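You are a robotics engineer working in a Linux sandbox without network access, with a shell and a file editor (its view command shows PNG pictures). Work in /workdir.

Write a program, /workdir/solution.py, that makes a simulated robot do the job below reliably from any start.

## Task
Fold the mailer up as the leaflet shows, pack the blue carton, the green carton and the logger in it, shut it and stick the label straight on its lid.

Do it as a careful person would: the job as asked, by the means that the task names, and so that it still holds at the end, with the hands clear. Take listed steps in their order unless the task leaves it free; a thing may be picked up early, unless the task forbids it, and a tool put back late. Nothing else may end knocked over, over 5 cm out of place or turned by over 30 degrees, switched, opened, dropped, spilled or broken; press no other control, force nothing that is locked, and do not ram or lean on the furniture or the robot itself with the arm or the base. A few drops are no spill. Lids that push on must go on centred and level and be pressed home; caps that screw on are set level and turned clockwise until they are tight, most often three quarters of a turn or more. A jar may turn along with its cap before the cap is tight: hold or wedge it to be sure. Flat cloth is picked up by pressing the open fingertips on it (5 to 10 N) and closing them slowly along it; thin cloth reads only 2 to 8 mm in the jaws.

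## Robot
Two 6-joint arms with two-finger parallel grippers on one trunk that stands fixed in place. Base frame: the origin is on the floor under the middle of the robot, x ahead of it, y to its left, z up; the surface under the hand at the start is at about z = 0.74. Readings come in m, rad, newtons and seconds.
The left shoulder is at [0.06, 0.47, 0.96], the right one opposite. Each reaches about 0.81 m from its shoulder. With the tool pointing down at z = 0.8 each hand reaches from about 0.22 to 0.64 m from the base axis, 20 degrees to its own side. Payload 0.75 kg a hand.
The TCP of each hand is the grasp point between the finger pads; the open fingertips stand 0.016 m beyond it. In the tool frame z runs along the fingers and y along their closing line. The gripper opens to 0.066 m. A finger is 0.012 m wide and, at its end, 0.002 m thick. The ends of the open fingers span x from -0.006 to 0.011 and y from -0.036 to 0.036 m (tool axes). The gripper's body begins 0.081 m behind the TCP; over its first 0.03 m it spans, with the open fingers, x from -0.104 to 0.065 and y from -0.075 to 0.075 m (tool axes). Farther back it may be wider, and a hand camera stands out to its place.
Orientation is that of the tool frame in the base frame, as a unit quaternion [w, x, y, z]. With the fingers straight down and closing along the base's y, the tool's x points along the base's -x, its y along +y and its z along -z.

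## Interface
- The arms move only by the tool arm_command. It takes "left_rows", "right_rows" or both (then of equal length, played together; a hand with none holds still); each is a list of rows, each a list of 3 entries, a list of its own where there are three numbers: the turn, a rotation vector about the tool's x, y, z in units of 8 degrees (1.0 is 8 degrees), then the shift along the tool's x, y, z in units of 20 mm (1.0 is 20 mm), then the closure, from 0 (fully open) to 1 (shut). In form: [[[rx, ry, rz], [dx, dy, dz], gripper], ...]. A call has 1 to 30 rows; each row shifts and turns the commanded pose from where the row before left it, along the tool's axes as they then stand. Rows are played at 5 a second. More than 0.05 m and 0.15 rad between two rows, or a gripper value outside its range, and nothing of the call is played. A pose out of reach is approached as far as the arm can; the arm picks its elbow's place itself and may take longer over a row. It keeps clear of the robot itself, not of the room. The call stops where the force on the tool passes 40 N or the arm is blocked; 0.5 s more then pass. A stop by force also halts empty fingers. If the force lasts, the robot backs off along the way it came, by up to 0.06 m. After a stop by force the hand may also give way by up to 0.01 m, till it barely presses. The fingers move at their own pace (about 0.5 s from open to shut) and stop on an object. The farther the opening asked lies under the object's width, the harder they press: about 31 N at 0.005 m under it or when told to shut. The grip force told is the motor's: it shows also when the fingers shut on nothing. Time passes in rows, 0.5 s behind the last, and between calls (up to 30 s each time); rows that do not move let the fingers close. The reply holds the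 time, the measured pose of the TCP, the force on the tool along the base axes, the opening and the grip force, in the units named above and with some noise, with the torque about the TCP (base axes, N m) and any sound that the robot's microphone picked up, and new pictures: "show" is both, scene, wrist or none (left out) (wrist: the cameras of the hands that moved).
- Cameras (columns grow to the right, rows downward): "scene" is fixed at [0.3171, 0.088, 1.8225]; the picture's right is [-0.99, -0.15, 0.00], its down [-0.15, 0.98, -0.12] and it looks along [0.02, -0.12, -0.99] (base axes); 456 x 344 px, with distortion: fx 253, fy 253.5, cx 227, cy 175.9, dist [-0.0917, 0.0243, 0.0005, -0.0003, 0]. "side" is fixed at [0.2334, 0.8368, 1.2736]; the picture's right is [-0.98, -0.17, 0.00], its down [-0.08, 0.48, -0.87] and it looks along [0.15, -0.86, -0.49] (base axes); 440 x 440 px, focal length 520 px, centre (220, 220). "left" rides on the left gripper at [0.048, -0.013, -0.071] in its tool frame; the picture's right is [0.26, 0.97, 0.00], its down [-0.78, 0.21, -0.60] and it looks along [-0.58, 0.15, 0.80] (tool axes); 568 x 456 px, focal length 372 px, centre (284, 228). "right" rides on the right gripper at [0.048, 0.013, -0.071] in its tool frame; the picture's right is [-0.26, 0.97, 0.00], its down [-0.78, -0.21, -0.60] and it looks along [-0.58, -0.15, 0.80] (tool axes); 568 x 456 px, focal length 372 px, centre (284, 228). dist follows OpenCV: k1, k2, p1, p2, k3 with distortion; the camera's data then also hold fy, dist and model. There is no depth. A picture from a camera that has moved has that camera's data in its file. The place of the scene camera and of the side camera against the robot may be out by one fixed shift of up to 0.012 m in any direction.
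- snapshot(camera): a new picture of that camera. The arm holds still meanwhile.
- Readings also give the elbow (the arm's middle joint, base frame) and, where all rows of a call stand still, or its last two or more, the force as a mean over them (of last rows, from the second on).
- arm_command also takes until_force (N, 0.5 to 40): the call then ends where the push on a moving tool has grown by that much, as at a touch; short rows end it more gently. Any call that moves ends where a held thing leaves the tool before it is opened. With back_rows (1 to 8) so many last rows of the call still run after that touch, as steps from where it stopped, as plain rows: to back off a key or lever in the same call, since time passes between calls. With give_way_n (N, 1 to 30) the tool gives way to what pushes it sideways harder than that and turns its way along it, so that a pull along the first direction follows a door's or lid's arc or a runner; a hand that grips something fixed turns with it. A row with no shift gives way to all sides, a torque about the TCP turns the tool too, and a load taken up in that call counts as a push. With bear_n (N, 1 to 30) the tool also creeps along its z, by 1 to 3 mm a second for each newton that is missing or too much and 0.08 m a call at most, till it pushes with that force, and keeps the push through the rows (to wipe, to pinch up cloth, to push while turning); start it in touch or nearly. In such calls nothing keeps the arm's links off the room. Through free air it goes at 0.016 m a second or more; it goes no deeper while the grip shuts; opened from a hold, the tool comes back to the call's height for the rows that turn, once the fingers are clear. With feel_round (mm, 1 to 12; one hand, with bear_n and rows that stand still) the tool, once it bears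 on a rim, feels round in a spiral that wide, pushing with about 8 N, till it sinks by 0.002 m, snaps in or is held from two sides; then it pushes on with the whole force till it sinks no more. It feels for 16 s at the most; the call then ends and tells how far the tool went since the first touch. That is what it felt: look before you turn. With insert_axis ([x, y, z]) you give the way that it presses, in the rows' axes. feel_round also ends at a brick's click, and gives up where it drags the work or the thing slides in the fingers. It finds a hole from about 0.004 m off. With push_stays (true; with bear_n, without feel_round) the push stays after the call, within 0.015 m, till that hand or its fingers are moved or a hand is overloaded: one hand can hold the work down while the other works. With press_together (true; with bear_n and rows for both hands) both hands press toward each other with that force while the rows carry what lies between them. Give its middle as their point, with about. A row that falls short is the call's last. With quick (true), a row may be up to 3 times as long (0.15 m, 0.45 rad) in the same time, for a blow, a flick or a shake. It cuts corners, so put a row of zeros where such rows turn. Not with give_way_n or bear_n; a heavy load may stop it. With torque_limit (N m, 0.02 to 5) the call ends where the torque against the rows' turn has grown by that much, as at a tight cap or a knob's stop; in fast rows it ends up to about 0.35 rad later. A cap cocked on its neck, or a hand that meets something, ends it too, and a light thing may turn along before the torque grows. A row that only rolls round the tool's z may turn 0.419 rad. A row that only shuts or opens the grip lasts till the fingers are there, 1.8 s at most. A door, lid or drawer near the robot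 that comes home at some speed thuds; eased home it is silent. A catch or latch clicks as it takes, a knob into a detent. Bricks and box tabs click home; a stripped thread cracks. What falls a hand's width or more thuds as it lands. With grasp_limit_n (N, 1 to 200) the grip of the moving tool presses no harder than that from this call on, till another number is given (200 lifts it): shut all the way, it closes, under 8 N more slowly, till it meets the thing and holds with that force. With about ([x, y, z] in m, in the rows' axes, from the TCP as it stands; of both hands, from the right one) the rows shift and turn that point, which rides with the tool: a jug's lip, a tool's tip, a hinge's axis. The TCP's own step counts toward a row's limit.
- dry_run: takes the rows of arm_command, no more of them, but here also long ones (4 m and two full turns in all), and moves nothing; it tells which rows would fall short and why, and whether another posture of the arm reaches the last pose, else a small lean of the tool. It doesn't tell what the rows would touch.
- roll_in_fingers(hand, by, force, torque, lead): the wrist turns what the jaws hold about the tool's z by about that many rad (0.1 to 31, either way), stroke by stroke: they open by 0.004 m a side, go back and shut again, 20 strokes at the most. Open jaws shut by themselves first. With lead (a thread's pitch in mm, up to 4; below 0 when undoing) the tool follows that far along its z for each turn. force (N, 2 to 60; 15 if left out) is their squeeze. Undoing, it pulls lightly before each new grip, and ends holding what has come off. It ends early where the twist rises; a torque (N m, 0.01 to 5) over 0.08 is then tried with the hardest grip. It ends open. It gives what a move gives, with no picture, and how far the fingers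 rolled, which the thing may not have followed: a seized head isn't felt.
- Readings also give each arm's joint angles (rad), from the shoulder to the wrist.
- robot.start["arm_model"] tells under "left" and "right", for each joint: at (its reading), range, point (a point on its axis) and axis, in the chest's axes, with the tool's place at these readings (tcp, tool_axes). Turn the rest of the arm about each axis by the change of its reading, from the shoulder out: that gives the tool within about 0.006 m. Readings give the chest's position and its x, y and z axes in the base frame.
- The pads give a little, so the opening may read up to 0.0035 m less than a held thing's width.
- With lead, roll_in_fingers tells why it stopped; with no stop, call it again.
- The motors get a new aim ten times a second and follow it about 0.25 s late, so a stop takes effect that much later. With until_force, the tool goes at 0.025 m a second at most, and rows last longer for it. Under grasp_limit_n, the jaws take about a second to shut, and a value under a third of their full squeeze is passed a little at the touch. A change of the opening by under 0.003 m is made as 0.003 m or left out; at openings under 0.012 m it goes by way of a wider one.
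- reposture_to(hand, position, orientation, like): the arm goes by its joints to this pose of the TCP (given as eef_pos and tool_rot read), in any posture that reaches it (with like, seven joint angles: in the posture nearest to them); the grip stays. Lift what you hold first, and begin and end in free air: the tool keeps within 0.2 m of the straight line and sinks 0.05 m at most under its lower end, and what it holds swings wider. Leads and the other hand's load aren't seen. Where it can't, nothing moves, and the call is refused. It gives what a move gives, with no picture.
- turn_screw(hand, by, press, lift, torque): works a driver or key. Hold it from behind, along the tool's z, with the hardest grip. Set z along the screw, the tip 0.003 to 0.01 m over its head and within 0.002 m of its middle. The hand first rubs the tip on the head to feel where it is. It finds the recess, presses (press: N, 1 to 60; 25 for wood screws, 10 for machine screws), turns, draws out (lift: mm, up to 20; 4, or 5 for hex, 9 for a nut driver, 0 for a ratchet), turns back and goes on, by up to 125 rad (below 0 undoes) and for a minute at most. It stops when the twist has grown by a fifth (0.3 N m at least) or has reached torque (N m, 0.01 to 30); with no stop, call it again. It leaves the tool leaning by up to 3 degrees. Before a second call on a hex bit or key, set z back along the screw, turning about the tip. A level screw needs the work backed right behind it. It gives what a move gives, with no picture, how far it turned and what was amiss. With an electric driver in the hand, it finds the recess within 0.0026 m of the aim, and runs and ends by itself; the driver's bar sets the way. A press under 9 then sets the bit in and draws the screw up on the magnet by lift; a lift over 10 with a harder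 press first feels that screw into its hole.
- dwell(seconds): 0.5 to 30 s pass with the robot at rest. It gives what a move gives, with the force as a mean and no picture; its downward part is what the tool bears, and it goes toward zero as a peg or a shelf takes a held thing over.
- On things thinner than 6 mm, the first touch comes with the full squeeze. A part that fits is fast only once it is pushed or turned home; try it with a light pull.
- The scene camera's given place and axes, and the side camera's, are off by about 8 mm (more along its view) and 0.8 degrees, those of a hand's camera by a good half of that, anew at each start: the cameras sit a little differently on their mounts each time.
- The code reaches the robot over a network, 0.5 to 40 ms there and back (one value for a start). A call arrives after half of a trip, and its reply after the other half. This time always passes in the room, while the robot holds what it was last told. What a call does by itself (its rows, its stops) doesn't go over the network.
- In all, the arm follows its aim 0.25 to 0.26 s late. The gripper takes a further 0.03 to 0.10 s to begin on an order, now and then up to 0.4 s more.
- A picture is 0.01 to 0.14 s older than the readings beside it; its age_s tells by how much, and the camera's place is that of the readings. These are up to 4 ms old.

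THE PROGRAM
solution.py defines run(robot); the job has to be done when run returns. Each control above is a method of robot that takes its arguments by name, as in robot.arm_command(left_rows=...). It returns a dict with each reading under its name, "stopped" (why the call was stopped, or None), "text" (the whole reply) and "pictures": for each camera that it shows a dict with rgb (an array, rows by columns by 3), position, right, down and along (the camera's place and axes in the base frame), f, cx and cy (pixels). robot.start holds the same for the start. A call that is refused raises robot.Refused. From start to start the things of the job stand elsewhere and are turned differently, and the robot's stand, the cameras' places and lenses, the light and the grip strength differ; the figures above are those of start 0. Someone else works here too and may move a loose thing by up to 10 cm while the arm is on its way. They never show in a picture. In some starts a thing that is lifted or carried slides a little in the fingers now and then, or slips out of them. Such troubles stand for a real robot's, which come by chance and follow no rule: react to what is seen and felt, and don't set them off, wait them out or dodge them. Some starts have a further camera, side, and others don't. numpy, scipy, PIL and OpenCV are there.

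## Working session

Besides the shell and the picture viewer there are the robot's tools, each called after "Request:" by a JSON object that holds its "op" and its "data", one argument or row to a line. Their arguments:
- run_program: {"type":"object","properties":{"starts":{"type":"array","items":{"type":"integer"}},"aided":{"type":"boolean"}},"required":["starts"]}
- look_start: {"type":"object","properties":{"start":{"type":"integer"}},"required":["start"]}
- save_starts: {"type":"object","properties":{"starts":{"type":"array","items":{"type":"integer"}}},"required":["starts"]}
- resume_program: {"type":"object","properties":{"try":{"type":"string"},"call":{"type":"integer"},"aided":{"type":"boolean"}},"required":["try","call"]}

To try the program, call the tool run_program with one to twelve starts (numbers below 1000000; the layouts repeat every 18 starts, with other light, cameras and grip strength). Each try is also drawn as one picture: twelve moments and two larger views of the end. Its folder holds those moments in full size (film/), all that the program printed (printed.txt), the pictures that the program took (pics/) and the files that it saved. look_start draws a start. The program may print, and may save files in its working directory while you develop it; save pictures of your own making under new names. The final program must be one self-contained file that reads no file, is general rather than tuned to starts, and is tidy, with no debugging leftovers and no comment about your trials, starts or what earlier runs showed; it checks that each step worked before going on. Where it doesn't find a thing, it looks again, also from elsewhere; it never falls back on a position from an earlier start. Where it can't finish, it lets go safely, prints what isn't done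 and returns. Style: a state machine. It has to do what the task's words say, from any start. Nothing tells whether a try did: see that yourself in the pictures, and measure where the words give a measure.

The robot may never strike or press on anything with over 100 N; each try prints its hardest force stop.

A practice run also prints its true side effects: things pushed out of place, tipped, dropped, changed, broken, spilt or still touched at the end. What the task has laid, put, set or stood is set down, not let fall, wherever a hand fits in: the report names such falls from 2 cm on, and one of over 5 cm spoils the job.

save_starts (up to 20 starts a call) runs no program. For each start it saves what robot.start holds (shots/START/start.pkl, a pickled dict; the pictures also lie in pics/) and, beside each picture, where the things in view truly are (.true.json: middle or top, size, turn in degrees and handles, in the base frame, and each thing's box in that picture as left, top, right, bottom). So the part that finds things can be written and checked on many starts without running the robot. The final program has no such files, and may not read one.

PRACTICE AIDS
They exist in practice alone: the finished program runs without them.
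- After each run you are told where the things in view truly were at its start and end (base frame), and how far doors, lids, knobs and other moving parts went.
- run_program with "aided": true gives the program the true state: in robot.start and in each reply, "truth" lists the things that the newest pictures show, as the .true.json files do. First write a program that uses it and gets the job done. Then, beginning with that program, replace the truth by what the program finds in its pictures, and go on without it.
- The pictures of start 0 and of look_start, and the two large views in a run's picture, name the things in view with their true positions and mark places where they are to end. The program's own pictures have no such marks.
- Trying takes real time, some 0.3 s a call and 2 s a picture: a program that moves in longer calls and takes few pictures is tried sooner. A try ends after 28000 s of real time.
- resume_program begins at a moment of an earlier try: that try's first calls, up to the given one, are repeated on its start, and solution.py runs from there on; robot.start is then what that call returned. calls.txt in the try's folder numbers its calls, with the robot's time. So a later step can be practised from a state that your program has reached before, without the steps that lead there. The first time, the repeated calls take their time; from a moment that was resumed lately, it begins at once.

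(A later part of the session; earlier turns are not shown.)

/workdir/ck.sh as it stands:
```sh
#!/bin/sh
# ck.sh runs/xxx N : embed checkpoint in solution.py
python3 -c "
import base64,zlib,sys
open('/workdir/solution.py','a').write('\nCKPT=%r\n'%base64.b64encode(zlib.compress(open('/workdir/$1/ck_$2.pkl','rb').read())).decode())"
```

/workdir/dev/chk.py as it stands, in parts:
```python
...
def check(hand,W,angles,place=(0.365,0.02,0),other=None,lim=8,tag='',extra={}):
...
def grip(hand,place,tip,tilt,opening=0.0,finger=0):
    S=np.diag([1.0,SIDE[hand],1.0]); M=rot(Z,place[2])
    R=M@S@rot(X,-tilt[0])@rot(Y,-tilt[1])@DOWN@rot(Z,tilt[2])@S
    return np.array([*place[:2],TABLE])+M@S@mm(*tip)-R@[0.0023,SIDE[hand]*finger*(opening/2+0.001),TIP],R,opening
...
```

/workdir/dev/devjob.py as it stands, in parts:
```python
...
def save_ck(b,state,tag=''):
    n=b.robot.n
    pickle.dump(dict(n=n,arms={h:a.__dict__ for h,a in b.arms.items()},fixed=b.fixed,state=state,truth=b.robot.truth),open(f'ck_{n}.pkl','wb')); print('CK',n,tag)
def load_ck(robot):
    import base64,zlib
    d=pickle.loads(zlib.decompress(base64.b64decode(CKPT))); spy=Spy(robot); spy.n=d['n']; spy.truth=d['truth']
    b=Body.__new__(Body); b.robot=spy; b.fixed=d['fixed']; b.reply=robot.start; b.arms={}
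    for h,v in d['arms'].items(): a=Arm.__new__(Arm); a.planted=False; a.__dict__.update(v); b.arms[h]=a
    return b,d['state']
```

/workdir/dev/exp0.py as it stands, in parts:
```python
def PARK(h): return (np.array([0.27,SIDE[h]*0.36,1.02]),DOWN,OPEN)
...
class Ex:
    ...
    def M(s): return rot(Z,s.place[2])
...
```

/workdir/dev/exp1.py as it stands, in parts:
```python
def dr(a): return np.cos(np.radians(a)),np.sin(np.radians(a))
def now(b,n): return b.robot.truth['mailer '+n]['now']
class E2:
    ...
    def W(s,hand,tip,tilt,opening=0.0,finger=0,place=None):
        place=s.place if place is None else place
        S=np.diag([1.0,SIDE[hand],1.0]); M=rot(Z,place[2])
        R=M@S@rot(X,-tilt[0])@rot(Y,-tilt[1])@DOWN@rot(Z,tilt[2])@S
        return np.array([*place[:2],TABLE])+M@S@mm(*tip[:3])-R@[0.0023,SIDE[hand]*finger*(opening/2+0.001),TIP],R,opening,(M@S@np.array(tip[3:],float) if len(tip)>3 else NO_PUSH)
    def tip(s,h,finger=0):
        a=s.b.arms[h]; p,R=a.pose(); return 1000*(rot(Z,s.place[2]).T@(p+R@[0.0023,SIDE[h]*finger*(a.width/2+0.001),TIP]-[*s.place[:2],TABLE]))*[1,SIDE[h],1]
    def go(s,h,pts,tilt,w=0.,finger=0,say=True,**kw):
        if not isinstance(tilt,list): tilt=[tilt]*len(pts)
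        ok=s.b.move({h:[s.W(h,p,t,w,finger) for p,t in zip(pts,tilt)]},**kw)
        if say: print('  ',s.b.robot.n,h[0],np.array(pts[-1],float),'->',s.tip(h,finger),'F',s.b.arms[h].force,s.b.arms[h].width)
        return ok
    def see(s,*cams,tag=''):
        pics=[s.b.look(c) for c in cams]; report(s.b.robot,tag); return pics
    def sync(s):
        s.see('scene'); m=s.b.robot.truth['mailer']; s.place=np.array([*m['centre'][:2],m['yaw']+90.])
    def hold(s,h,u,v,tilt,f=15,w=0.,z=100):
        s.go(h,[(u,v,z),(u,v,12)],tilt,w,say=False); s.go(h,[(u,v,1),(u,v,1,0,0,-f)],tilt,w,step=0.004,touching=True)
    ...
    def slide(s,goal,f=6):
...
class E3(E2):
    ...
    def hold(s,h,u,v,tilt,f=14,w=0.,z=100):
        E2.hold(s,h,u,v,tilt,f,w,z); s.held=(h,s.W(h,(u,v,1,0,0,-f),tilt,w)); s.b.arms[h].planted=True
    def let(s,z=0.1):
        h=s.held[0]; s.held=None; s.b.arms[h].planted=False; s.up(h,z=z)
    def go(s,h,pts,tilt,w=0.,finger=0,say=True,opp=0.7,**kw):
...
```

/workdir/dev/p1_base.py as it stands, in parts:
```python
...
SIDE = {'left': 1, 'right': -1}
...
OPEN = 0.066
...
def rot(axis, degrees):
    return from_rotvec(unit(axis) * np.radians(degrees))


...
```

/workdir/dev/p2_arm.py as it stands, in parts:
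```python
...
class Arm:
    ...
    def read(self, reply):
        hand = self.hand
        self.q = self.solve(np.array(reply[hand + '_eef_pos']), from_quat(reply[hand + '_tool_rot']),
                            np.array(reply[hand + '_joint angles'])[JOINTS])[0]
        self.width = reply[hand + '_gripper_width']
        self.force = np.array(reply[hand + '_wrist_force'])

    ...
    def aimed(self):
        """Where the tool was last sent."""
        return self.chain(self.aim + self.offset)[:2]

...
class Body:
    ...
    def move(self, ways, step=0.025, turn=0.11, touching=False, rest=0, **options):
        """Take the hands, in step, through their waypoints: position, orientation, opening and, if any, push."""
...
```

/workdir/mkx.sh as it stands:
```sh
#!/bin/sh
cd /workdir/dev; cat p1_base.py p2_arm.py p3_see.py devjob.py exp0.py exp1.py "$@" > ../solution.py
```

Request:
{"op": "resume_program", "data": {
  "try": "runs/018_start17",
  "call": 30,
  "aided": true
}}

```text
start 17: the program ran to its end; ended at 82 s after 25 calls; force stops 1, the hardest at 41 N; side effects: none; picture: runs/023_start17/film.png
truly, at the start (base frame, m): mailer middle [0.34, 0.048, 0.741], turned -90.0 degrees; blue carton middle [0.439, 0.474, 0.763], turned -26.0 degrees; mailer inside top [0.344, 0.048, 0.743], turned -90.0 degrees; green carton middle [0.406, 0.407, 0.758], turned -26.0 degrees; logger middle [0.374, 0.342, 0.757], turned -26.0 degrees; label middle [0.359, -0.316, 0.815], turned -83.0 degrees; mailer front wall middle [0.258, 0.048, 0.741], turned to -0.0 degrees (shut 90.0, open 0.0); mailer right front ear middle [0.26, -0.068, 0.741], turned to -0.0 degrees (shut 90.0, open 0.0); mailer right outer wall middle [0.34, -0.075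, 0.741], turned to -0.0 degrees (shut 90.0, open 0.0); mailer right wall top middle [0.34, -0.106, 0.741], turned to 0.0 degrees (shut 90.0, open 0.0); mailer back wall middle [0.421, 0.049, 0.741], turned to -0.0 degrees (shut 90.0, open 0.0); mailer right inner wall middle [0.34, -0.136, 0.741], turned to 0.0 degrees (shut 90.0, open 0.0); mailer right back ear middle [0.42, -0.067, 0.741], turned to 0.0 degrees (shut 90.0, open 0.0); mailer left front ear middle [0.259, 0.164, 0.741], turned to -0.0 degrees (shut 90.0, open 0.0); mailer left outer wall middle [0.339, 0.172, 0.741], turned to -0.0 degrees (shut 90.0, open 0.0); mailer left wall top middle [0.339, 0.203, 0.741], turned to 0.0 degrees (shut 90.0, open 0.0)
truly, at the end (base frame, m): mailer middle [0.373, 0.022, 0.742], turned -89.0 degrees; blue carton middle [0.439, 0.474, 0.763], turned -26.0 degrees; mailer inside top [0.377, 0.022, 0.743], turned -89.0 degrees; green carton middle [0.406, 0.407, 0.758], turned -26.0 degrees; logger middle [0.374, 0.342, 0.757], turned -26.0 degrees; label middle [0.359, -0.316, 0.815], turned -83.0 degrees; mailer left outer wall middle [0.37, 0.146, 0.742], turned to 0.2 degrees (shut 90.0, open 0.0); mailer left front ear middle [0.292, 0.136, 0.75], turned to 0.6 degrees (shut 90.0, open 0.0); mailer front wall middle [0.293, 0.02, 0.75], turned to 18.7 degrees (shut 90.0, open 0.0); mailer left wall top middle [0.369, 0.176, 0.742], turned to 0.1 degrees (shut 90.0, open 0.0); mailer left back ear middle [0.45, 0.14, 0.742], turned to 0.7 degrees (shut 90.0, open 0.0); mailer back wall middle [0.454, 0.024, 0.742], turned to 0.1 degrees (shut 90.0, open 0.0); mailer left inner wall middle [0.369, 0.207, 0.742], turned to 0.0 degrees (shut 90.0, open 0.0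); mailer left lid wing middle [0.533, 0.13, 0.742], turned to 0.8 degrees (shut 90.0, open 0.0); mailer right front ear middle [0.296, -0.095, 0.75], turned to 0.0 degrees (shut 90.0, open 0.0); mailer right outer wall middle [0.375, -0.101, 0.742], turned to 0.3 degrees (shut 90.0, open 0.0)
truly, parts that move: mailer front wall turns from 90 (shut) to 0 (open) degrees: -0 at the start, -0 to 46 on the way, 18.7 at the end; mailer right front ear turns from 90 (shut) to 0 (open) degrees: -0 at the start, -0 to -0 on the way, 0 at the end; mailer right outer wall turns from 90 (shut) to 0 (open) degrees: -0 at the start, -0 to 0.4 on the way, 0.3 at the end; mailer right wall top turns from 90 (shut) to 0 (open) degrees: 0 at the start, 0 to 0 on the way, -0 at the end; mailer back wall turns from 90 (shut) to 0 (open) degrees: -0 at the start, -0 to 0.4 on the way, 0.1 at the end; mailer right inner wall turns from 90 (shut) to 0 (open) degrees: 0 at the start, 0 to 0 on the way, -0 at the end; mailer right back ear turns from 90 (shut) to 0 (open) degrees: 0 at the start, 0 to 0 on the way, 0 at the end; mailer left front ear turns from 90 (shut) to 0 (open) degrees: -0 at the start, -0 to 0.6 on the way, 0.6 at the end
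[32]   | [0.369, 0.025, 0.742] -1.0 tilt 0
   33 over in [ 42.9 101.7  10.7] out [110.8 102.1   7.3] F [-0.7  0.6  3.3] M-0.19 w66.0 0.2
   34 down in [ 43.5 102.    0.6] out [111.2 102.2  -2.5] F [ 1.3 -1.7 26.2] M0.66 w65.8 0.1
   35 2.3 in [ 42.3 102.7   0.6] out [109.7 103.6  -2.1] F [11.3 -8.3 11.3] M-0.53 w65.5 0.1
   36 shut in [ 42.4 102.7   0.5] out [106.2 103.4  -1.9] F [ 9.6 -7.7 11.3] M-0.60 w61.8 7.7
[37]   | [0.369, 0.025, 0.742] 0.0 tilt 0
   38 45 in [ 41.8 104.9   1.1] out [ 79.7 104.7  35.1] F [-3.6  3.  28.1] M-0.47 w48.9 0.1
[40]  Lwing=1 | [0.369, 0.027, 0.742] 0.0 tilt 0
[43]  Lbear=1 Lfear=1 Lwing=1 | [0.369, 0.025, 0.742] 0.0 tilt 0
[44]  Lbear=1 Lfear=1 Lwing=1 | [0.369, 0.025, 0.742] 0.0 tilt 0
CK 44 
   45 over in [-44.6  61.3  11.8] out [-112.4   61.6    8.5] F [ 0.  -1.8  2.8] M0.07 w65.8 0.1
   46 down in [-45.3  64.6   0.2] out [-112.8   63.9   -2.8] F [-2.7  5.7 26.6] M-0.29 w65.5 0.1
   47 shut in [-46.7  63.8   0.4] out [-109.4   63.6   -2.5] F [-6.   7.9 24.2] M-0.79 w60.7 8.7
[48]  Lbear=1 Lfear=1 | [0.369, 0.024, 0.741] 1.0 tilt 0
   49 42 in [-46.4  62.2   0.7] out [-92.3  61.2  37.9] F [-13.6  14.7  31.7] M-0.71 w57.1 8.7
[51]  front=46 Lbear=1 Lfear=1 | [0.371, 0.023, 0.741] 1.0 tilt 0
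   > 52 stopped in row 1 (left hand): the force on the tool passed its limit at 41 N (the readings are from after the stop); the commanded pose is now the measured one
[54]  front=19 Lbear=1 Lfear=1 Lwing=1 | [0.373, 0.022, 0.742] 1.0 tilt 0
[55]  front=19 Lbear=1 Lfear=1 Lwing=1 | [0.373, 0.022, 0.742] 1.0 tilt 0
CK 55
```

```bash
cd /workdir; cat > dev/e14.py <<'EOF'
def pry(e,h,sgn,v,edge,top,f=10,down=18,bias=0.3,spin=90,fine=False):
    b=e.b; a=b.arms[h]; g=sgn*(1 if spin<0 else -1)   # planted finger
    u=sgn*(edge+3-67); L0=2.4
    def W(L,z,F,w,cmd):
        p,R,_,P=e.W(h,(u,v,z,0,0,-F),(0,-sgn*L,spin),w,g); return p,R,cmd,P
    def moment(): return -sgn*np.array(b.reply[h+'_moment'])@rot(Z,e.place[2])[:,1]
    def say(t): print('  ',b.robot.n,t,'in',e.tip(h,g),'out',e.tip(h,-g),'F',a.force,'M%.2f'%moment(),'w%.1f'%(a.width*1000),b.reply[h+'_gripper_force'])
    L=L0+bias
    b.move({h:[W(L,70,0,OPEN,OPEN),W(L,12,0,OPEN,OPEN)]})
    b.move({h:[W(L,2,0,OPEN,OPEN),W(L,2,down,OPEN,OPEN)]},step=0.003,touching=True); say('down'); a.planted=True
    for k in range(5):
        if moment()<0.1: break
        L-=0.3; b.move({h:[W(L,2,down,OPEN,OPEN)]},touching=True); say(L)
    b.move({h:[W(L,2,down,OPEN-0.003,0.054)]},touching=True,rest=3,grasp_limit_n=f); say('shut'); e.see(h)
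    w=a.width; a.planted=False
    for A in ([(1,2),(3,4),(6,8),(12,16),(top/2,top)] if fine else [(1,2,4,7,top/2,top)]):
        b.move({h:[W(L-t,2,down,w-0.007*(1-dr(t)[0]),0.05) for t in A]},touching=True,turn=0.04); say(A); e.see(h)
        if a.width<0.052: break
    p,R=a.aimed(); b.move({h:[(p,R,0.05,a.push/2),(p,R,OPEN,a.push/2)]},touching=True,rest=1)
    b.move({h:[(p,R,OPEN),(p-0.07*R[:,2]+0.02*Z,R,OPEN)]},touching=True); e.see(h); e.sync()
def run(robot):
    b,place=load_ck(robot); e=E3(b,place)
    b.move({'right':[PARK('right')]}); e.sync()
    for v,f,spin in ((100,14,90),(100,14,97),(100,14,83),(100,18,90)):
        print(v,f,spin); pry(e,'left',1,v,106.5,45,f=f,spin=spin,fine=True)
        if now(b,'back wall')>5: break
    save_ck(b,e.place)
EOF
./mkx.sh e14.py; ./ck.sh runs/018_start17 30
```

```text
(no output)
```

Request:
{"op": "resume_program", "data": {
  "try": "runs/018_start17",
  "call": 30,
  "aided": true
}}

```text
start 17: the program ran to its end; ended at 121 s after 74 calls; force stops 0; side effects: none; picture: runs/024_start17/film.png
truly, at the start (base frame, m): mailer middle [0.34, 0.048, 0.741], turned -90.0 degrees; blue carton middle [0.439, 0.474, 0.763], turned -26.0 degrees; mailer inside top [0.344, 0.048, 0.743], turned -90.0 degrees; green carton middle [0.406, 0.407, 0.758], turned -26.0 degrees; logger middle [0.374, 0.342, 0.757], turned -26.0 degrees; label middle [0.359, -0.316, 0.815], turned -83.0 degrees; mailer front wall middle [0.258, 0.048, 0.741], turned to -0.0 degrees (shut 90.0, open 0.0); mailer right front ear middle [0.26, -0.068, 0.741], turned to -0.0 degrees (shut 90.0, open 0.0); mailer right outer wall middle [0.34, -0.075, 0.741], turned to -0.0 degrees (shut 90.0, open 0.0);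 mailer right wall top middle [0.34, -0.106, 0.741], turned to 0.0 degrees (shut 90.0, open 0.0); mailer back wall middle [0.421, 0.049, 0.741], turned to -0.0 degrees (shut 90.0, open 0.0); mailer right inner wall middle [0.34, -0.136, 0.741], turned to 0.0 degrees (shut 90.0, open 0.0); mailer right back ear middle [0.42, -0.067, 0.741], turned to 0.0 degrees (shut 90.0, open 0.0); mailer left front ear middle [0.259, 0.164, 0.741], turned to -0.0 degrees (shut 90.0, open 0.0); mailer left outer wall middle [0.339, 0.172, 0.741], turned to -0.0 degrees (shut 90.0, open 0.0); mailer left wall top middle [0.339, 0.203, 0.741], turned to 0.0 degrees (shut 90.0, open 0.0)
truly, at the end (base frame, m): mailer middle [0.355, 0.018, 0.742], turned -82.0 degrees; blue carton middle [0.439, 0.474, 0.763], turned -26.0 degrees; mailer inside top [0.359, 0.019, 0.743], turned -82.0 degrees; green carton middle [0.406, 0.407, 0.758], turned -26.0 degrees; logger middle [0.374, 0.342, 0.757], turned -26.0 degrees; label middle [0.359, -0.316, 0.815], turned -83.0 degrees; mailer left outer wall middle [0.337, 0.14, 0.742], turned to -0.0 degrees (shut 90.0, open 0.0); mailer left wall top middle [0.332, 0.171, 0.742], turned to 0.3 degrees (shut 90.0, open 0.0); mailer left back ear middle [0.417, 0.145, 0.745], turned to 5.1 degrees (shut 90.0, open 0.0); mailer left inner wall middle [0.328, 0.201, 0.742], turned to 0.1 degrees (shut 90.0, open 0.0); mailer left front ear middle [0.259, 0.121, 0.742], turned to 0.5 degrees (shut 90.0, open 0.0); mailer back wall middle [0.435, 0.03, 0.743], turned to 3.5 degrees (shut 90.0, open 0.0); mailer front wall middle [0.274, 0.006, 0.742], turned to 0.2 degrees (shut 90.0, open 0.0); mailer left lid wing middle [0.5, 0.145, 0.747],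 turned to 0.6 degrees (shut 90.0, open 0.0); mailer lid middle [0.514, 0.042, 0.747], turned to -1.1 degrees (shut 90.0, open 0.0); mailer right outer wall middle [0.373, -0.104, 0.742], turned to 0.0 degrees (shut 90.0, open 0.0)
truly, parts that move: mailer front wall turns from 90 (shut) to 0 (open) degrees: -0 at the start, -0 to 0.2 on the way, 0.2 at the end; mailer right front ear turns from 90 (shut) to 0 (open) degrees: -0 at the start, -0 to -0 on the way, -0 at the end; mailer right outer wall turns from 90 (shut) to 0 (open) degrees: -0 at the start, -0 to 0.1 on the way, 0 at the end; mailer right wall top turns from 90 (shut) to 0 (open) degrees: 0 at the start, 0 to 0 on the way, -0 at the end; mailer back wall turns from 90 (shut) to 0 (open) degrees: -0 at the start, -0 to 15.2 on the way, 3.5 at the end; mailer right inner wall turns from 90 (shut) to 0 (open) degrees: 0 at the start, 0 to 0 on the way, -0 at the end; mailer right back ear turns from 90 (shut) to 0 (open) degrees: 0 at the start, 0 to 0 on the way, 0 at the end; mailer left front ear turns from 90 (shut) to 0 (open) degrees: -0 at the start, -0 to 0.5 on the way, 0.5 at the end
-3.3 27.8] M-0.09 w65.5 0.1
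   69 shut in [ 43.  101.3   0.7] out [107.8 109.6  -2. ] F [-3.4  2.6 24.8] M-0.09 w63.3 12.1
[70]  Lbear=1 Lwing=1 | [0.36, 0.028, 0.742] 2.0 tilt 0
   71 (1, 2) in [ 42.6 101.2   0.6] out [107.1 110.   -0.2] F [10.3 -7.2 10. ] M-0.60 w63.1 12.0
[72]  back=1 Lbear=3 Lwing=1 | [0.361, 0.027, 0.742] 3.0 tilt 0
   73 (3, 4) in [ 42.4 101.6   0.6] out [106.9 110.5   1.8] F [ 8.2 -6.3 10.3] M-0.57 w63.1 11.4
[74]  back=2 Lbear=5 Lwing=1 | [0.361, 0.027, 0.741] 3.0 tilt 0
   75 (6, 8) in [ 48.2 105.2   0.9] out [102.3 112.5   6.2] F [ 5.5 -2.1  7.3] M-0.03 w52.9 5.4
[76]  back=4 Lbear=9 Lwing=1 | [0.359, 0.027, 0.741] 4.0 tilt 0
   77 (12, 16) in [ 47.5 105.8   1. ] out [100.5 113.   13.3] F [ 8.3 -6.6 10.6] M-0.54 w52.8 4.5
[78]  back=9 Lbear=15 Lwing=1 | [0.36, 0.027, 0.742] 5.0 tilt 0
   79 (22.5, 45) in [ 47.  106.5   1.4] out [ 84.7 112.3  35.5] F [-0.2  1.5 25.2] M-0.45 w49.2 0.1
[80]  Lbear=4 Lwing=1 | [0.36, 0.027, 0.742] 6.0 tilt 0
[83]  Lbear=4 Lwing=1 | [0.359, 0.022, 0.742] 6.0 tilt 0
[84]  Lbear=4 Lwing=1 | [0.359, 0.022, 0.742] 6.0 tilt 0
100 18 90
   86 down in [ 43.5 101.5   0.7] out [111.3 102.   -2.3] F [ 3.8 -3.5 24.7] M0.27 w65.8 0.1
   87 2.4 in [ 43.5 101.5   0.7] out [111.3 102.   -2.3] F [ 2.  -2.9 24.5] M0.26 w65.8 0.1
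   88 2.1 in [ 43.5 101.6   0.6] out [111.2 102.1  -2.3] F [ 3.7 -3.  24.6] M-0.57 w65.8 0.0
   89 shut in [ 44.3 101.6   0.6] out [108.8 102.   -1.9] F [ 8.6 -6.2 24.9] M-0.90 w62.5 16.0
[90]  Lbear=4 Lwing=1 | [0.36, 0.022, 0.742] 6.0 tilt 0
   91 (1, 2) in [ 47.9 103.3   0.8] out [102.7 104.3   0.6] F [ 8.5 -5.  10.2] M-0.32 w52.9 8.4
[92]  back=3 Lbear=6 Lwing=1 | [0.357, 0.021, 0.742] 7.0 tilt 0
   93 (3, 4) in [ 47.9 103.3   0.8] out [102.6 104.3   2.1] F [ 9.3 -6.3 11.2] M-0.55 w52.8 7.9
[94]  back=4 Lbear=6 Lwing=1 | [0.357, 0.021, 0.742] 7.0 tilt 0
   95 (6, 8) in [ 47.7 103.5   0.7] out [102.  104.7   6. ] F [ 9.2 -7.1 10.4] M-0.55 w52.6 7.7
[96]  back=8 Lbear=8 Lwing=1 | [0.357, 0.021, 0.742] 8.0 tilt 0
   97 (12, 16) in [ 47.6 103.7   0.6] out [100.6 104.9  13.2] F [ 9.1 -7.6  9.6] M-0.62 w52.5 7.1
[98]  back=15 Lbear=15 Lwing=1 | [0.357, 0.021, 0.742] 8.0 tilt 0
   99 (22.5, 45) in [ 47.8 104.6   1.2] out [ 85.2 104.7  34.8] F [ 1.4  0.3 22.4] M-0.38 w48.3 0.0
[100]  back=3 Lbear=5 Lwing=1 lid=-1 | [0.357, 0.022, 0.742] 8.0 tilt 0
[103]  back=4 Lbear=5 Lwing=1 lid=-1 | [0.355, 0.018, 0.742] 8.0 tilt 0
[104]  back=4 Lbear=5 Lwing=1 lid=-1 | [0.355, 0.018, 0.742] 8.0 tilt 0
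CK 104
```

```bash
cd /workdir; cat > dev/t17.py <<'EOF'
exec(open('/workdir/dev/chk.py').read())
pl=(0.365,0.02,0)
H=grip('right',pl,(35,43,3),(0,0,0),OPEN); 
for th in (0,30,45):
    c,s=dr(th); check('right',H,{'back':th},pl); check('left',grip('left',pl,(54+115*c,131,115*s),(5,15,0),OPEN,1),{'back':th},pl,H,tag=str(th))
H=grip('right',pl,(0,30,3),(15,35,90))
for th,r,v,off,t in ((14,110,120,10,(45,0,0)),(14,110,120,10,(45,0,90)),(30,110,118,8,(45,0,90)),(50,105,115,8,(45,0,90)),(70,100,112,8,(45,0,90)),(90,100,112,6,(45,0,90)),(105,100,112,6,(45,0,90))):
    c,s=dr(th); check('left',grip('left',pl,(54+r*c+off*s,v,1.4+r*s-off*c),t),{'back':th,'left wing':8},pl,H,tag=str((th,t)))
    if th>=90 or th<20: check('right',H,{'back':th,'lid':5},pl)
H=grip('right',pl,(-25,140,3),(30,0,0))
for th,r,v,off,t in ((50,70,70,8,(50,-10,90)),(70,70,70,8,(50,-10,90)),(90,65,60,6,(50,-10,90)),(120,65,60,4,(45,0,90)),(150,65,60,2,(30,0,90)),(168,65,60,2,(30,0,90))):
    c,s=dr(th); check('left',grip('left',pl,(54+r*c+off*s,v,1.4+r*s-off*c),t),{'back':th},pl,H,tag=str((th,t))); check('right',H,{'back':th,'lid':5},pl)
EOF
python3 dev/t17.py | cut -c1-190
```

```text
 r reach 0.563  q [0.  1.2 0.9] low 90  floor:0[f-1 z16 @30,-78]
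0 l reach 0.537  q [-0.1  0.8  0.8] low 68  lid:2[f-1 z17 @163,63] Lwing:0[f+1 z16 @169,130]
 r reach 0.563  q [0.  1.2 0.9] low 90  floor:0[f-1 z16 @30,-78]
30 l reach 0.527  q [-0.1  0.9  0.8]   lid:2[f-1 z18 @175,63] Lwing:0[f+1 z16 @168,130]
 r reach 0.563  q [0.  1.2 0.9] low 90  floor:0[f-1 z16 @30,-78] lid:5[d405 z-79 @190,-72]
45 l reach 0.516  q [-0.1  0.9  0.8]   lid:0[f-1 z15 @178,63] Lwing:0[f+1 z16 @163,130]
(14, (45, 0, 0)) l reach 0.505  q [ 1.   0.9 -0.3] low 34  Lwing:-5[f-1 z-3 @168,130]
 r reach 0.456  q [-1.1  0.5  0.6] low 34 plate 27 floor:-1[f+1 z14 @-3,-33]
(14, (45, 0, 90)) l reach 0.503  q [ 1.   0.9 -1.9] low 35  Lwing:-5[f+1 z-5 @175,130]
 r reach 0.456  q [-1.1  0.5  0.6] low 34 plate 27 floor:-1[f+1 z14 @-3,-33]
(30, (45, 0, 90)) l reach 0.493  q [ 1.   0.9 -1.9] low 67  Lwing:-5[f+1 z-8 @181,130]
(50, (45, 0, 90)) l reach 0.470  q [ 1.   0.9 -1.9]   Lwing:-5[f+1 z-16 @187,130]
(70, (45, 0, 90)) l reach 0.443  q [ 1.1  0.8 -1.9]   Lwing:-6[f-1 z-12 @172,130]
(90, (45, 0, 90)) l reach 0.411  q [ 1.1  0.8 -1.9]   Lwing:-7[f-1 z-19 @186,130]
 r reach 0.456  q [-1.1  0.5  0.6] low 34 plate 27 floor:-1[f+1 z14 @-3,-33]
(105, (45, 0, 90)) l reach 0.388  q [ 1.2  0.7 -2. ]   Lwing:1[f-1 z-19 @190,130]
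 r reach 0.456  q [-1.1  0.5  0.6] low 34 plate 27 floor:-1[f+1 z14 @-3,-33] lid:4[body z-77 @190,-24]
(50, (50, -10, 90)) l reach 0.499  q [ 1.1  1.  -1.9] low 54  lid:-5[f+1 z-13 @152,84] Lwing:-15[f+1 z-62 @187,120]
 r reach 0.373  q [ 1.1  0.4 -0.3] low 50  Router:-1[f-1 z15 @-28,-142] Rtop:4[f-1 z11 @-35,-151]
(70, (50, -10, 90)) l reach 0.481  q [ 1.1  1.  -1.9] low 68  lid:-5[f-1 z-7 @141,84] Lwing:-7[f-1 z-21 @142,102]
 r reach 0.373  q [ 1.1  0.4 -0.3] low 50  Router:-1[f-1 z15 @-28,-142] Rtop:4[f-1 z11 @-35,-151]
(90, (50, -10, 90)) l reach 0.463  q [ 1.2  0.9 -1.9] low 70  back:5[f-1 z21 @109,63] lid:-8[f-1 z-23 @153,84] tuck:4[d405 z-80 @255,73] Lwing:-15[f-1 z-66 @172,126]
 r reach 0.373  q [ 1.1  0.4 -0.3] low 50  Router:-1[f-1 z15 @-28,-142] Rtop:4[f-1 z11 @-35,-151]
(120, (45, 0, 90)) l reach 0.407  q [ 1.3  0.6 -2. ] low 77  back:5[f-1 z21 @109,63] lid:-3[f-1 z-11 @137,84] Lwing:-6[f-1 z-50 @166,114]
 r reach 0.373  q [ 1.1  0.4 -0.3] low 50  Rwing:3[body z-78 @191,-129] Router:-1[f-1 z15 @-28,-142] Rtop:4[f-1 z11 @-35,-151]
(150, (30, 0, 90)) l reach 0.416  q [ 0.8  0.5 -1.5] low 80  back:6[f+1 z16 @109,69] lid:-1[f-1 z14 @121,63] Lwing:7[f-1 z-5 @141,84]
 r reach 0.373  q [ 1.1  0.4 -0.3] low 50  Router:-1[f-1 z15 @-28,-142] Rtop:4[f-1 z11 @-35,-151]
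(168, (30, 0, 90)) l reach 0.410  q [ 0.9  0.5 -1.6] low 61  back:5[f+1 z13 @109,71] lid:-1[f-1 z15 @121,63]
 r reach 0.373  q [ 1.1  0.4 -0.3] low 50  Router:-1[f-1 z15 @-28,-142] Rtop:4[f-1 z11 @-35,-151]
```

```bash
cd /workdir
cat >> dev/exp1.py <<'EOF'

def tline(e,h,pts,tilts,w=0.,finger=0,cams=None,**kw):
    for p,t in zip(pts,tilts if isinstance(tilts,list) else [tilts]*len(pts)):
        e.go(h,[p],t,w,finger,touching=True,**kw); e.see(*(cams or [h]))
EOF
cat > dev/e15.py <<'EOF'
def run(robot):
    b,place=load_ck(robot); e=E3(b,place); e.sync()
    e.hold('right',5,43,(0,38,0),16,OPEN); e.sync()
    h='left'; T=(5,10,0); w=OPEN; g=1; f=5; r=113
    def arc(a,f,d=0): c,s=dr(a); return (54+r*c,130.5,z0+r*s,0,-f,-d)
    e.go(h,[(54+r,139,80),(54+r,137,10)],T,w,g,say=False)
    e.go(h,[(54+r,135,-1),(54+r,135,-2,0,0,-4)],T,w,g,step=0.002,touching=True); z0=e.tip(h,g)[2]
    e.go(h,[arc(0,3,3),arc(0,f,3)],T,w,g,step=0.002,touching=True,opp=0.5); e.see(h)
    for A in ((1,2,4),(8,12),(20,30,40)):
        e.go(h,[arc(a,f) for a in A],T,w,g,step=0.005,touching=True,opp=0.5); e.see(h,'scene')
    e.see('side')
    e.go(h,[arc(40,0),(140,145,85),(160,160,85)],T,w,g,step=0.005); e.see(h); e.sync(); save_ck(b,e.place)
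    def arc(a,r,v,off): c,s=dr(a); return (54+r*c+off*s,v,1.4+r*s-off*c)
    T=(45,0,90); a0=now(b,'back wall')
    e.go(h,[(165,175,80),(165,160,30),arc(a0,110,150,14),arc(a0,110,115,14)],[(20,0,30),T,T,T]); e.see(h,'side')
    tline(e,h,[arc(a,110,115,10) for a in (25,40,55,70,85,100)],T,cams=('scene',),step=0.01)
    e.see('side')
    e.go(h,[arc(a,110,115,10) for a in (85,70,55,40)]+[arc(40,110,160,10)],T); e.see('side'); e.sync(); save_ck(b,e.place)
EOF
./mkx.sh e15.py; ./ck.sh runs/018_start17 30
```

```text
(no output)
```

Request:
{"op": "resume_program", "data": {
  "try": "runs/018_start17",
  "call": 30,
  "aided": true
}}

```text
start 17: the program ran to its end; ended at 81 s after 40 calls; force stops 1, the hardest at 40 N; side effects: wj mailer is still touched; picture: runs/025_start17/film.png
truly, at the start (base frame, m): mailer middle [0.34, 0.048, 0.741], turned -90.0 degrees; blue carton middle [0.439, 0.474, 0.763], turned -26.0 degrees; mailer inside top [0.344, 0.048, 0.743], turned -90.0 degrees; green carton middle [0.406, 0.407, 0.758], turned -26.0 degrees; logger middle [0.374, 0.342, 0.757], turned -26.0 degrees; label middle [0.359, -0.316, 0.815], turned -83.0 degrees; mailer front wall middle [0.258, 0.048, 0.741], turned to -0.0 degrees (shut 90.0, open 0.0); mailer right front ear middle [0.26, -0.068, 0.741], turned to -0.0 degrees (shut 90.0, open 0.0); mailer right outer wall middle [0.34, -0.075, 0.741], turned to -0.0 degrees (shut 90.0, open 0.0); mailer right wall top middle [0.34, -0.106, 0.741], turned to 0.0 degrees (shut 90.0, open 0.0); mailer back wall middle [0.421, 0.049, 0.741], turned to -0.0 degrees (shut 90.0, open 0.0); mailer right inner wall middle [0.34, -0.136, 0.741], turned to 0.0 degrees (shut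 90.0, open 0.0); mailer right back ear middle [0.42, -0.067, 0.741], turned to 0.0 degrees (shut 90.0, open 0.0); mailer left front ear middle [0.259, 0.164, 0.741], turned to -0.0 degrees (shut 90.0, open 0.0); mailer left outer wall middle [0.339, 0.172, 0.741], turned to -0.0 degrees (shut 90.0, open 0.0); mailer left wall top middle [0.339, 0.203, 0.741], turned to 0.0 degrees (shut 90.0, open 0.0)
truly, at the end (base frame, m): mailer middle [0.371, 0.027, 0.741], turned -91.0 degrees; blue carton middle [0.439, 0.474, 0.763], turned -26.0 degrees; mailer inside top [0.375, 0.026, 0.743], turned -91.0 degrees; green carton middle [0.406, 0.407, 0.758], turned -26.0 degrees; logger middle [0.374, 0.342, 0.757], turned -26.0 degrees; label middle [0.359, -0.316, 0.815], turned -83.0 degrees; mailer right outer wall middle [0.369, -0.097, 0.742], turned to 0.1 degrees (shut 90.0, open 0.0); mailer front wall middle [0.29, 0.028, 0.742], turned to 0.1 degrees (shut 90.0, open 0.0); mailer back wall middle [0.453, 0.025, 0.741], turned to -0.0 degrees (shut 90.0, open 0.0); mailer left lid wing middle [0.536, 0.128, 0.742], turned to 0.3 degrees (shut 90.0, open 0.0); mailer right front ear middle [0.289, -0.088, 0.742], turned to 0.0 degrees (shut 90.0, open 0.0); mailer right back ear middle [0.449, -0.091, 0.742], turned to 0.0 degrees (shut 90.0, open 0.0); mailer left back ear middle [0.454, 0.141, 0.742], turned to 0.1 degrees (shut 90.0, open 0.0); mailer right wall top middle [0.368, -0.128, 0.742], turned to -0.0 degrees (shut 90.0, open 0.0); mailer right inner wall middle [0.367, -0.158, 0.742], turned to -0.0 degrees (shut 90.0, open 0.0); mailer left inner wall middle [0.375, 0.211, 0.742], turned to -0.0 degrees (shut 90.0, open 0.0)
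truly, parts that move: mailer front wall turns from 90 (shut) to 0 (open) degrees: -0 at the start, -0 to 0.1 on the way, 0.1 at the end; mailer right front ear turns from 90 (shut) to 0 (open) degrees: -0 at the start, -0 to -0 on the way, 0 at the end; mailer right outer wall turns from 90 (shut) to 0 (open) degrees: -0 at the start, -0 to 0.1 on the way, 0.1 at the end; mailer right wall top turns from 90 (shut) to 0 (open) degrees: 0 at the start, 0 to 0 on the way, -0 at the end; mailer back wall turns from 90 (shut) to 0 (open) degrees: -0 at the start, -0 to 1.9 on the way, -0 at the end; mailer right inner wall turns from 90 (shut) to 0 (open) degrees: 0 at the start, 0 to 0 on the way, -0 at the end; mailer right back ear turns from 90 (shut) to 0 (open) degrees: 0 at the start, 0 to 0 on the way, 0 at the end; mailer left front ear turns from 90 (shut) to 0 (open) degrees: -0 at the start, -0 to -0 on the way, -0 at the end
 5.9] [-1.1 -2.  25.2]
   37 l [167.  130.5  -1.4   0.   -5.   -3. ] -> [168.  129.5  -0.8] F [-8.3  9.4  0.7] w66.0 | H [ 4.6 40.6  5.9] [-1.2 -1.4 28.4]
[38]   | [0.37, 0.026, 0.741] -1.0 tilt 0
   39 l [166.7 130.5   6.5   0.   -5.    0. ] -> [169.4 128.1   8.2] F [16.6 -6.7 -6.6] w66.0 | H [ 4.8 40.7  5.9] [-1.   0.5 29.1]
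[41]  back=2 Lwing=7 | [0.371, 0.026, 0.741] -1.0 tilt 0
   42 l [164.5 130.5  22.1   0.   -5.    0. ] -> [156.6 109.5  25.3] F [10.3 -7.4 -5.2] w66.0 | H [ 4.8 40.7  5.9] [-0.7  1.  27.7]
[44]   | [0.371, 0.026, 0.741] -1.0 tilt 0
   45 l [140.6 130.5  71.3   0.   -5.    0. ] -> [134.  113.6  74.6] F [11.6 -9.5 -5. ] w66.0 | H [ 4.8 40.7  5.9] [-1.5  0.3 27.3]
[47]   | [0.371, 0.026, 0.741] -1.0 tilt 0
[48]   | [0.371, 0.026, 0.741] -1.0 tilt 0
   49 l [160. 160.  85.] -> [160.4 159.   84.4] F [-12.2   7.7   0.8] w66.0 | H [ 4.6 40.8  5.9] [-0.1 -1.5 26.3]
[50]   | [0.371, 0.026, 0.741] -1.0 tilt 0
[51]   | [0.371, 0.026, 0.741] -1.0 tilt 0
CK 51 
   > 52 stopped in row 21 (left hand): the force on the tool passed its limit at 40 N (the readings are from after the stop); the commanded pose is now the measured one
   52 l [164.  115.  -12.6] -> [166.7 154.9   3.1] F [-2.5  0.1  1. ] w0.1 | H [ 4.  41.2  6. ] [-1.8 -3.9  3. ]
CUT
[54]   | [0.371, 0.026, 0.741] -1.0 tilt 0
   55 l [157.9 115.   38.8] -> [156.3 115.1  35.3] F [ 0.1 -0.2 -5.2] w0.0 | H [ 4.  41.1  6.2] [-2.3 -3.3  1.9]
[56]   | [0.371, 0.026, 0.741] -1.0 tilt 0
   57 l [144.7 115.   64.4] -> [143.5 114.7  61.1] F [12.1 -3.8 -6.3] w0.0 | H [ 4.1 41.1  6.3] [-1.8 -3.3  1.8]
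[58]   | [0.371, 0.026, 0.741] -1.0 tilt 0
   59 l [125.3 115.   85.8] -> [124.1 114.7  82. ] F [10.5 -3.2 -5. ] w0.0 | H [ 4.1 41.   6.3] [-1.3 -2.8  2.6]
[60]   | [0.371, 0.026, 0.741] -1.0 tilt 0
   61 l [101.  115.  101.3] -> [100.3 115.7  98.1] F [11.1 -3.1 -3.8] w0.0 | H [ 4.1 41.   6.3] [-1.2 -2.1  0.3]
[62]   | [0.371, 0.026, 0.741] -1.0 tilt 0
   63 l [ 73.5 115.  110.1] -> [ 72.9 115.3 107.3] F [10.3 -3.  -4.1] w0.0 | H [ 4.1 41.   6.3] [-0.3 -2.6  0.6]
[64]   | [0.371, 0.026, 0.741] -1.0 tilt 0
   65 l [ 44.7 115.  111.5] -> [ 44.9 115.8 108.3] F [ 9.7 -3.4 -3.5] w0.0 | H [ 4.1 40.9  6.3] [-1.8 -1.   0.2]
[66]   | [0.371, 0.026, 0.741] -1.0 tilt 0
[67]   | [0.371, 0.026, 0.741] -1.0 tilt 0
   68 l [144.7 160.   64.4] -> [144.9 160.9  60.5] F [10.9 -2.1 -6.3] w0.0 | H [ 4.1 40.9  6.4] [-1.4 -0.6 -0.4]
[69]   | [0.371, 0.027, 0.741] -1.0 tilt 0
[70]   | [0.371, 0.027, 0.741] -1.0 tilt 0
CK 70
```

```bash
cd /workdir; python3 - <<'EOF'
s=open('dev/exp1.py').read()
s=s.replace("R=M@S@rot(X,-tilt[0])","R=M@S@rot(Y,-(tilt[3] if len(tilt)>3 else 0))@rot(X,-tilt[0])")
s+='''
def pry(e,h,edge,out,top,f=10,down=18,bias=0.3,fine=False):
    """edge (u,v) own side; out: 'front' or 'side'"""
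    b=e.b; a=b.arms[h]; L0=2.4
    d=np.array([-1,0] if out=='front' else [0,1]); g=1 if out=='front' else -1
    u,v=np.array(edge)+d*(3-67)
    def W(L,z,F,w,cmd):
        p,R,_,P=e.W(h,(u,v,z,0,0,-F),(0,L,90) if out=='front' else (L,0,0),w,g); return p,R,cmd,P
    def moment(): return np.array(b.reply[h+'_moment'])@np.cross(rot(Z,e.place[2])@[d[0],d[1]*SIDE[h],0],Z)
    def say(t): print('  ',b.robot.n,t,'in',e.tip(h,g),'out',e.tip(h,-g),'F',a.force,'M%.2f'%moment(),'w%.1f'%(a.width*1000),b.reply[h+'_gripper_force'])
    L=L0+bias
    b.move({h:[W(L,70,0,OPEN,OPEN),W(L,12,0,OPEN,OPEN)]})
    b.move({h:[W(L,2,0,OPEN,OPEN),W(L,2,down,OPEN,OPEN)]},step=0.003,touching=True); say('down'); a.planted=True
    for k in range(5):
        if moment()<0.1: break
        L-=0.3; b.move({h:[W(L,2,down,OPEN,OPEN)]},touching=True); say(L)
    b.move({h:[W(L,2,down,OPEN-0.003,0.054)]},touching=True,rest=3,grasp_limit_n=f); say('shut')
    w=a.width; a.planted=False
    for A in ([(1,2),(3,4),(6,8),(12,16),(top/2,top)] if fine else [(1,2,4,7,top/2,top)]):
        b.move({h:[W(L-t,2,down,w-0.007*(1-dr(t)[0]),0.048) for t in A]},touching=True,turn=0.04); say(A); e.see(h)
    p,R=a.aimed(); b.move({h:[(p,R,0.048,a.push/2),(p,R,OPEN,a.push/2)]},touching=True,rest=1)
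    b.move({h:[(p,R,OPEN),(p+0.07*Z,R,OPEN)]},touching=True); e.see(h); e.sync()
'''
open('dev/exp1.py','w').write(s)
s=open('dev/chk.py').read()
s=s.replace("R=M@S@rot(X,-tilt[0])","R=M@S@rot(Y,-(tilt[3] if len(tilt)>3 else 0))@rot(X,-tilt[0])")
open('dev/chk.py','w').write(s)
EOF
cat > dev/t17.py <<'EOF'
exec(open('/workdir/dev/chk.py').read())
pl=(0.345,0.03,10)
for L in (3,-10,-20): check('left',grip('left',pl,(163,66,3),(L,0,0),0.062,-1),{},pl,tag=str(L))
H=grip('right',pl,(5,35,3),(0,38,0),OPEN)
for th in (0,20,40,60,80,100,110):
    c,s=dr(th); r=115; n=-1; check('left',grip('left',pl,(54+r*c-n*s,105,1.4+r*s+n*c),(55,0,0,0.75*th),OPEN,1),{'back':th,'left wing':25},pl,H,tag=str(th))
    if th in(0,100): check('right',H,{'back':th,'lid':5},pl)
for L in (3,-20,-40): check('right',grip('right',pl,(-45,70,3),(0,L,90),0.062,1),{},pl,tag=str(L))
EOF
python3 dev/t17.py | cut -c1-190
cat > dev/e15.py <<'EOF'
def run(robot):
    b,place=load_ck(robot); e=E3(b,place); e.sync()
    e.slide(np.array([0.345,0.03,10.]))
    e.go('right',[(0,120,150)],(0,20,0))
    pry(e,'left',(163,130),'side',22,f=9)
    e.hold('right',5,35,(0,38,0),14,OPEN); e.sync(); save_ck(b,e.place)
    h='left'; r=115; w=OPEN; g=1; T=(55,0,0)
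    e.go(h,[(54+r,150,70),(54+r,142,10)],T,w,g,say=False)
    e.go(h,[(54+r,140,0),(54+r,140,-1,0,0,-3)],T,w,g,step=0.002,touching=True); z0=e.tip(h,g)[2]
    e.go(h,[(54+r,140,z0+1),(54+r,105,z0+2)],T,w,g,step=0.006,touching=True); e.see(h)
    def arc(a,v=105): c,s=dr(a); return (54+r*c,v,1.4+r*s)
    A=(10,20,40,60,80,100)
    for a in A:
        e.go(h,[arc(a)],(55,0,0,0.75*a),w,g,touching=True,step=0.012); e.see(h,'scene')
    e.see('side')
    e.go(h,[arc(a) for a in (80,60,45)]+[arc(45,165)],[(55,0,0,0.75*a) for a in (80,60,45,45)],w,g); e.see('side'); e.sync(); save_ck(b,e.place)
EOF
./mkx.sh e15.py; ./ck.sh runs/018_start17 30
```

```text
3 l reach 0.525  q [0.  1.  0.8] low 87  lid:0[f-1 z16 @160,66] Lwing:-0[f+1 z16 @159,130]
-10 l reach 0.561  q [-0.1  1.3  0.9] low 89  lid:0[f-1 z16 @160,66]
-20 l reach 0.590  q [-0.2  1.6  0.9] low 79  lid:0[f-1 z16 @160,66]
0 l reach 0.441  q [ 1.5  0.8 -0.7] low 22  Lwing:4[f+1 z-12 @160,130]
 r reach 0.476  q [-1.   0.7  1.8] low 33 plate 27 floor:-1[f+1 z13 @0,0]
20 l reach 0.398  q [ 1.8  0.7 -1.1] low 57  Lwing:4[f+1 z-12 @162,130]
40 l reach 0.351  q [ 2.2  0.6 -1.7] low 85  Lwing:3[f+1 z-12 @163,130]
60 l reach 0.305  q [ 2.7  0.7 -2.2]   Lwing:3[f+1 z-11 @165,130]
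80 l reach 0.268 MISS 8 q [ 3.1  0.9 -2.7] low 88  Lwing:3[f+1 z-11 @166,130]
100 l reach 0.240 MISS 80 q [ 3.1  1.3 -2.9] low 68 plate 16 Lwing:2[f+1 z-11 @168,130] HAND:23[f-1 z35 @-29,40]
 r reach 0.476  q [-1.   0.7  1.8] low 33 plate 27 floor:-1[f+1 z13 @0,0] lid:-9[d405 z-93 @208,-48] tuck:-7[d405 z-99 @214,-52]
110 l reach 0.233 MISS 110 q [ 3.1  1.5 -3. ] low 55 plate -5 Lwing:2[f+1 z-11 @168,130] HAND:21[f-1 z37 @-40,40]
3 r reach 0.468  q [-0.1  0.8 -0.6] low 87 plate 6 floor:0[f-1 z16 @-45,-75] front:-0[f+1 z16 @-109,-66]
-20 r reach 0.524  q [ 0.3  1.3 -0.9] low 79  floor:0[f-1 z16 @-45,-75] front:7[f-1 z22 @-54,-75]
-40 r reach 0.576  q [ 0.4  1.7 -0.9] low 50  floor:0[f-1 z14 @-42,-75] front:6[f-1 z22 @-54,-75]
```

```bash
cd /workdir; cat > dev/t17.py <<'EOF'
exec(open('/workdir/dev/chk.py').read())
pl=(0.345,0.03,10)
H=grip('right',pl,(15,35,3),(15,25,90))
for th in (0,20,40,60,78):
    c,s=dr(th); r=115; n=-1; check('left',grip('left',pl,(54+r*c-n*s,105,1.4+r*s+n*c),(55,0,0,0.45*th),OPEN,1),{'back':th,'left wing':25},pl,H,tag=str(th))
    if th in(0,78): check('right',H,{'back':th,'lid':5},pl)
H=grip('left',pl,(-10,175,3),(20,0,-90),OPEN)
for th,t in ((37,(50,0,0)),(60,(50,0,0)),(90,(50,0,0)),(120,(45,0,0)),(150,(35,0,0)),(170,(30,0,0))):
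    c,s=dr(th); r=118; n=-8; check('right',grip('right',pl,(54+r*c-n*s,112,1.4+r*s+n*c),t),{'back':th},pl,H,tag=str(th)); check('left',H,{'back':th,'lid':5},pl)
EOF
python3 dev/t17.py | cut -c1-190
cat > dev/e15.py <<'EOF'
def run(robot):
    b,place=load_ck(robot); e=E3(b,place); e.sync()
    e.slide(np.array([0.345,0.03,10.]))
    e.go('right',[(0,120,150)],(15,20,45))
    pry(e,'left',(163,130),'side',22,f=9)
    e.hold('right',15,35,(15,25,90),14); e.sync(); save_ck(b,e.place)
    h='left'; r=115; w=OPEN; g=1; T=(55,0,0)
    e.go(h,[(54+r,150,70),(54+r,142,10)],T,w,g,say=False)
    e.go(h,[(54+r,140,0),(54+r,140,-1,0,0,-3)],T,w,g,step=0.002,touching=True); z0=e.tip(h,g)[2]
    e.go(h,[(54+r,140,z0+1),(54+r,105,z0+2)],T,w,g,step=0.006,touching=True); e.see(h)
    def arc(a,v=105): c,s=dr(a); return (54+r*c,v,1.4+r*s)
    for a in (10,20,40,60,78):
        e.go(h,[arc(a)],(55,0,0,0.45*a),w,g,touching=True,step=0.012); e.see(h,'scene')
    e.see('side')
    e.go(h,[arc(a) for a in (60,45,32)]+[arc(32,170)],[(55,0,0,0.45*a) for a in (60,45,32,32)],w,g); e.let(); e.see('side'); e.sync(); save_ck(b,e.place)
    e.go('left',[(100,190,150),(-10,175,150)],[(30,0,0),(20,0,-45)],OPEN); e.go('right',[(0,170,150),(150,190,120)],[(20,10,45),(50,0,0)])
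    e.hold('left',-10,175,(20,0,-90),20,OPEN); e.sync()
    h='right'; a0=now(b,'back wall')
    def arc(a,v=112,n=8,r=118): c,s=dr(a); return (54+r*c+n*s,v,1.4+r*s-n*c)
    e.go(h,[arc(a0,150,25),arc(a0,112,25)],(50,0,0)); e.see('side')
    for a,L in ((50,50),(70,50),(90,50),(110,45),(130,40),(150,35),(165,30),(175,30)):
        e.go(h,[arc(a-10),arc(a)],(L,0,0),touching=True,step=0.012); e.see('side','scene')
    e.go(h,[arc(a) for a in (160,140,120,100,80,70)]+[arc(70,170)],[(L,0,0) for L in (30,35,45,50,50,50,50)]); e.let(); e.see('side'); e.sync(); save_ck(b,e.place)
EOF
./mkx.sh e15.py; ./ck.sh runs/018_start17 30
```

```text
0 l reach 0.441  q [ 1.5  0.8 -0.7] low 22  Lwing:4[f+1 z-12 @160,130]
 r reach 0.463  q [-0.5  0.4 -0.2] low 52  floor:-1[f+1 z14 @12,-39]
20 l reach 0.411  q [ 1.7  0.7 -0.9] low 59  Lwing:3[f+1 z-12 @163,130]
40 l reach 0.374  q [ 1.9  0.6 -1.2]   Lwing:3[f+1 z-11 @166,130]
60 l reach 0.334  q [ 2.2  0.6 -1.5]   Lwing:2[f+1 z-10 @168,130]
78 l reach 0.297  q [ 2.6  0.6 -1.9]   Lwing:2[f+1 z-10 @171,130]
 r reach 0.463  q [-0.5  0.4 -0.2] low 52  floor:-1[f+1 z14 @12,-39]
37 r reach 0.549  q [ 1.   1.1 -0.2] low 71  Rwing:-4[f-1 z-2 @175,-130]
 l reach 0.321 MISS 172 q [ 3.1 -0.3 -1.4] low 59 plate 26 Linner:-1[f+1 z15 @-45,178]
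60 r reach 0.517  q [ 1.   1.  -0.2]   Rwing:-6[f+1 z-9 @192,-126]
 l reach 0.321 MISS 172 q [ 3.1 -0.3 -1.4] low 59 plate 26 Linner:-1[f+1 z15 @-45,178]
90 r reach 0.464  q [ 1.1  0.9 -0.3]   Rwing:-3[f+1 z-8 @192,-126]
 l reach 0.321 MISS 172 q [ 3.1 -0.3 -1.4] low 59 plate 26 Linner:-1[f+1 z15 @-45,178]
120 r reach 0.414  q [ 1.1  0.8 -0.4]   Rwing:1[f-1 z4 @178,-127]
 l reach 0.321 MISS 172 q [ 3.1 -0.3 -1.4] low 59 plate 26 Linner:-1[f+1 z15 @-45,178]
150 r reach 0.387  q [ 1.   0.6 -0.2]   Rwing:3[f-1 z18 @175,-115]
 l reach 0.321 MISS 172 q [ 3.1 -0.3 -1.4] low 59 plate 26 Linner:-1[f+1 z15 @-45,178]
170 r reach 0.381  q [ 0.9  0.5 -0.2] low 76  Rwing:4[f-1 z19 @178,-115]
 l reach 0.321 MISS 172 q [ 3.1 -0.3 -1.4] low 59 plate 26 Linner:-1[f+1 z15 @-45,178]
```

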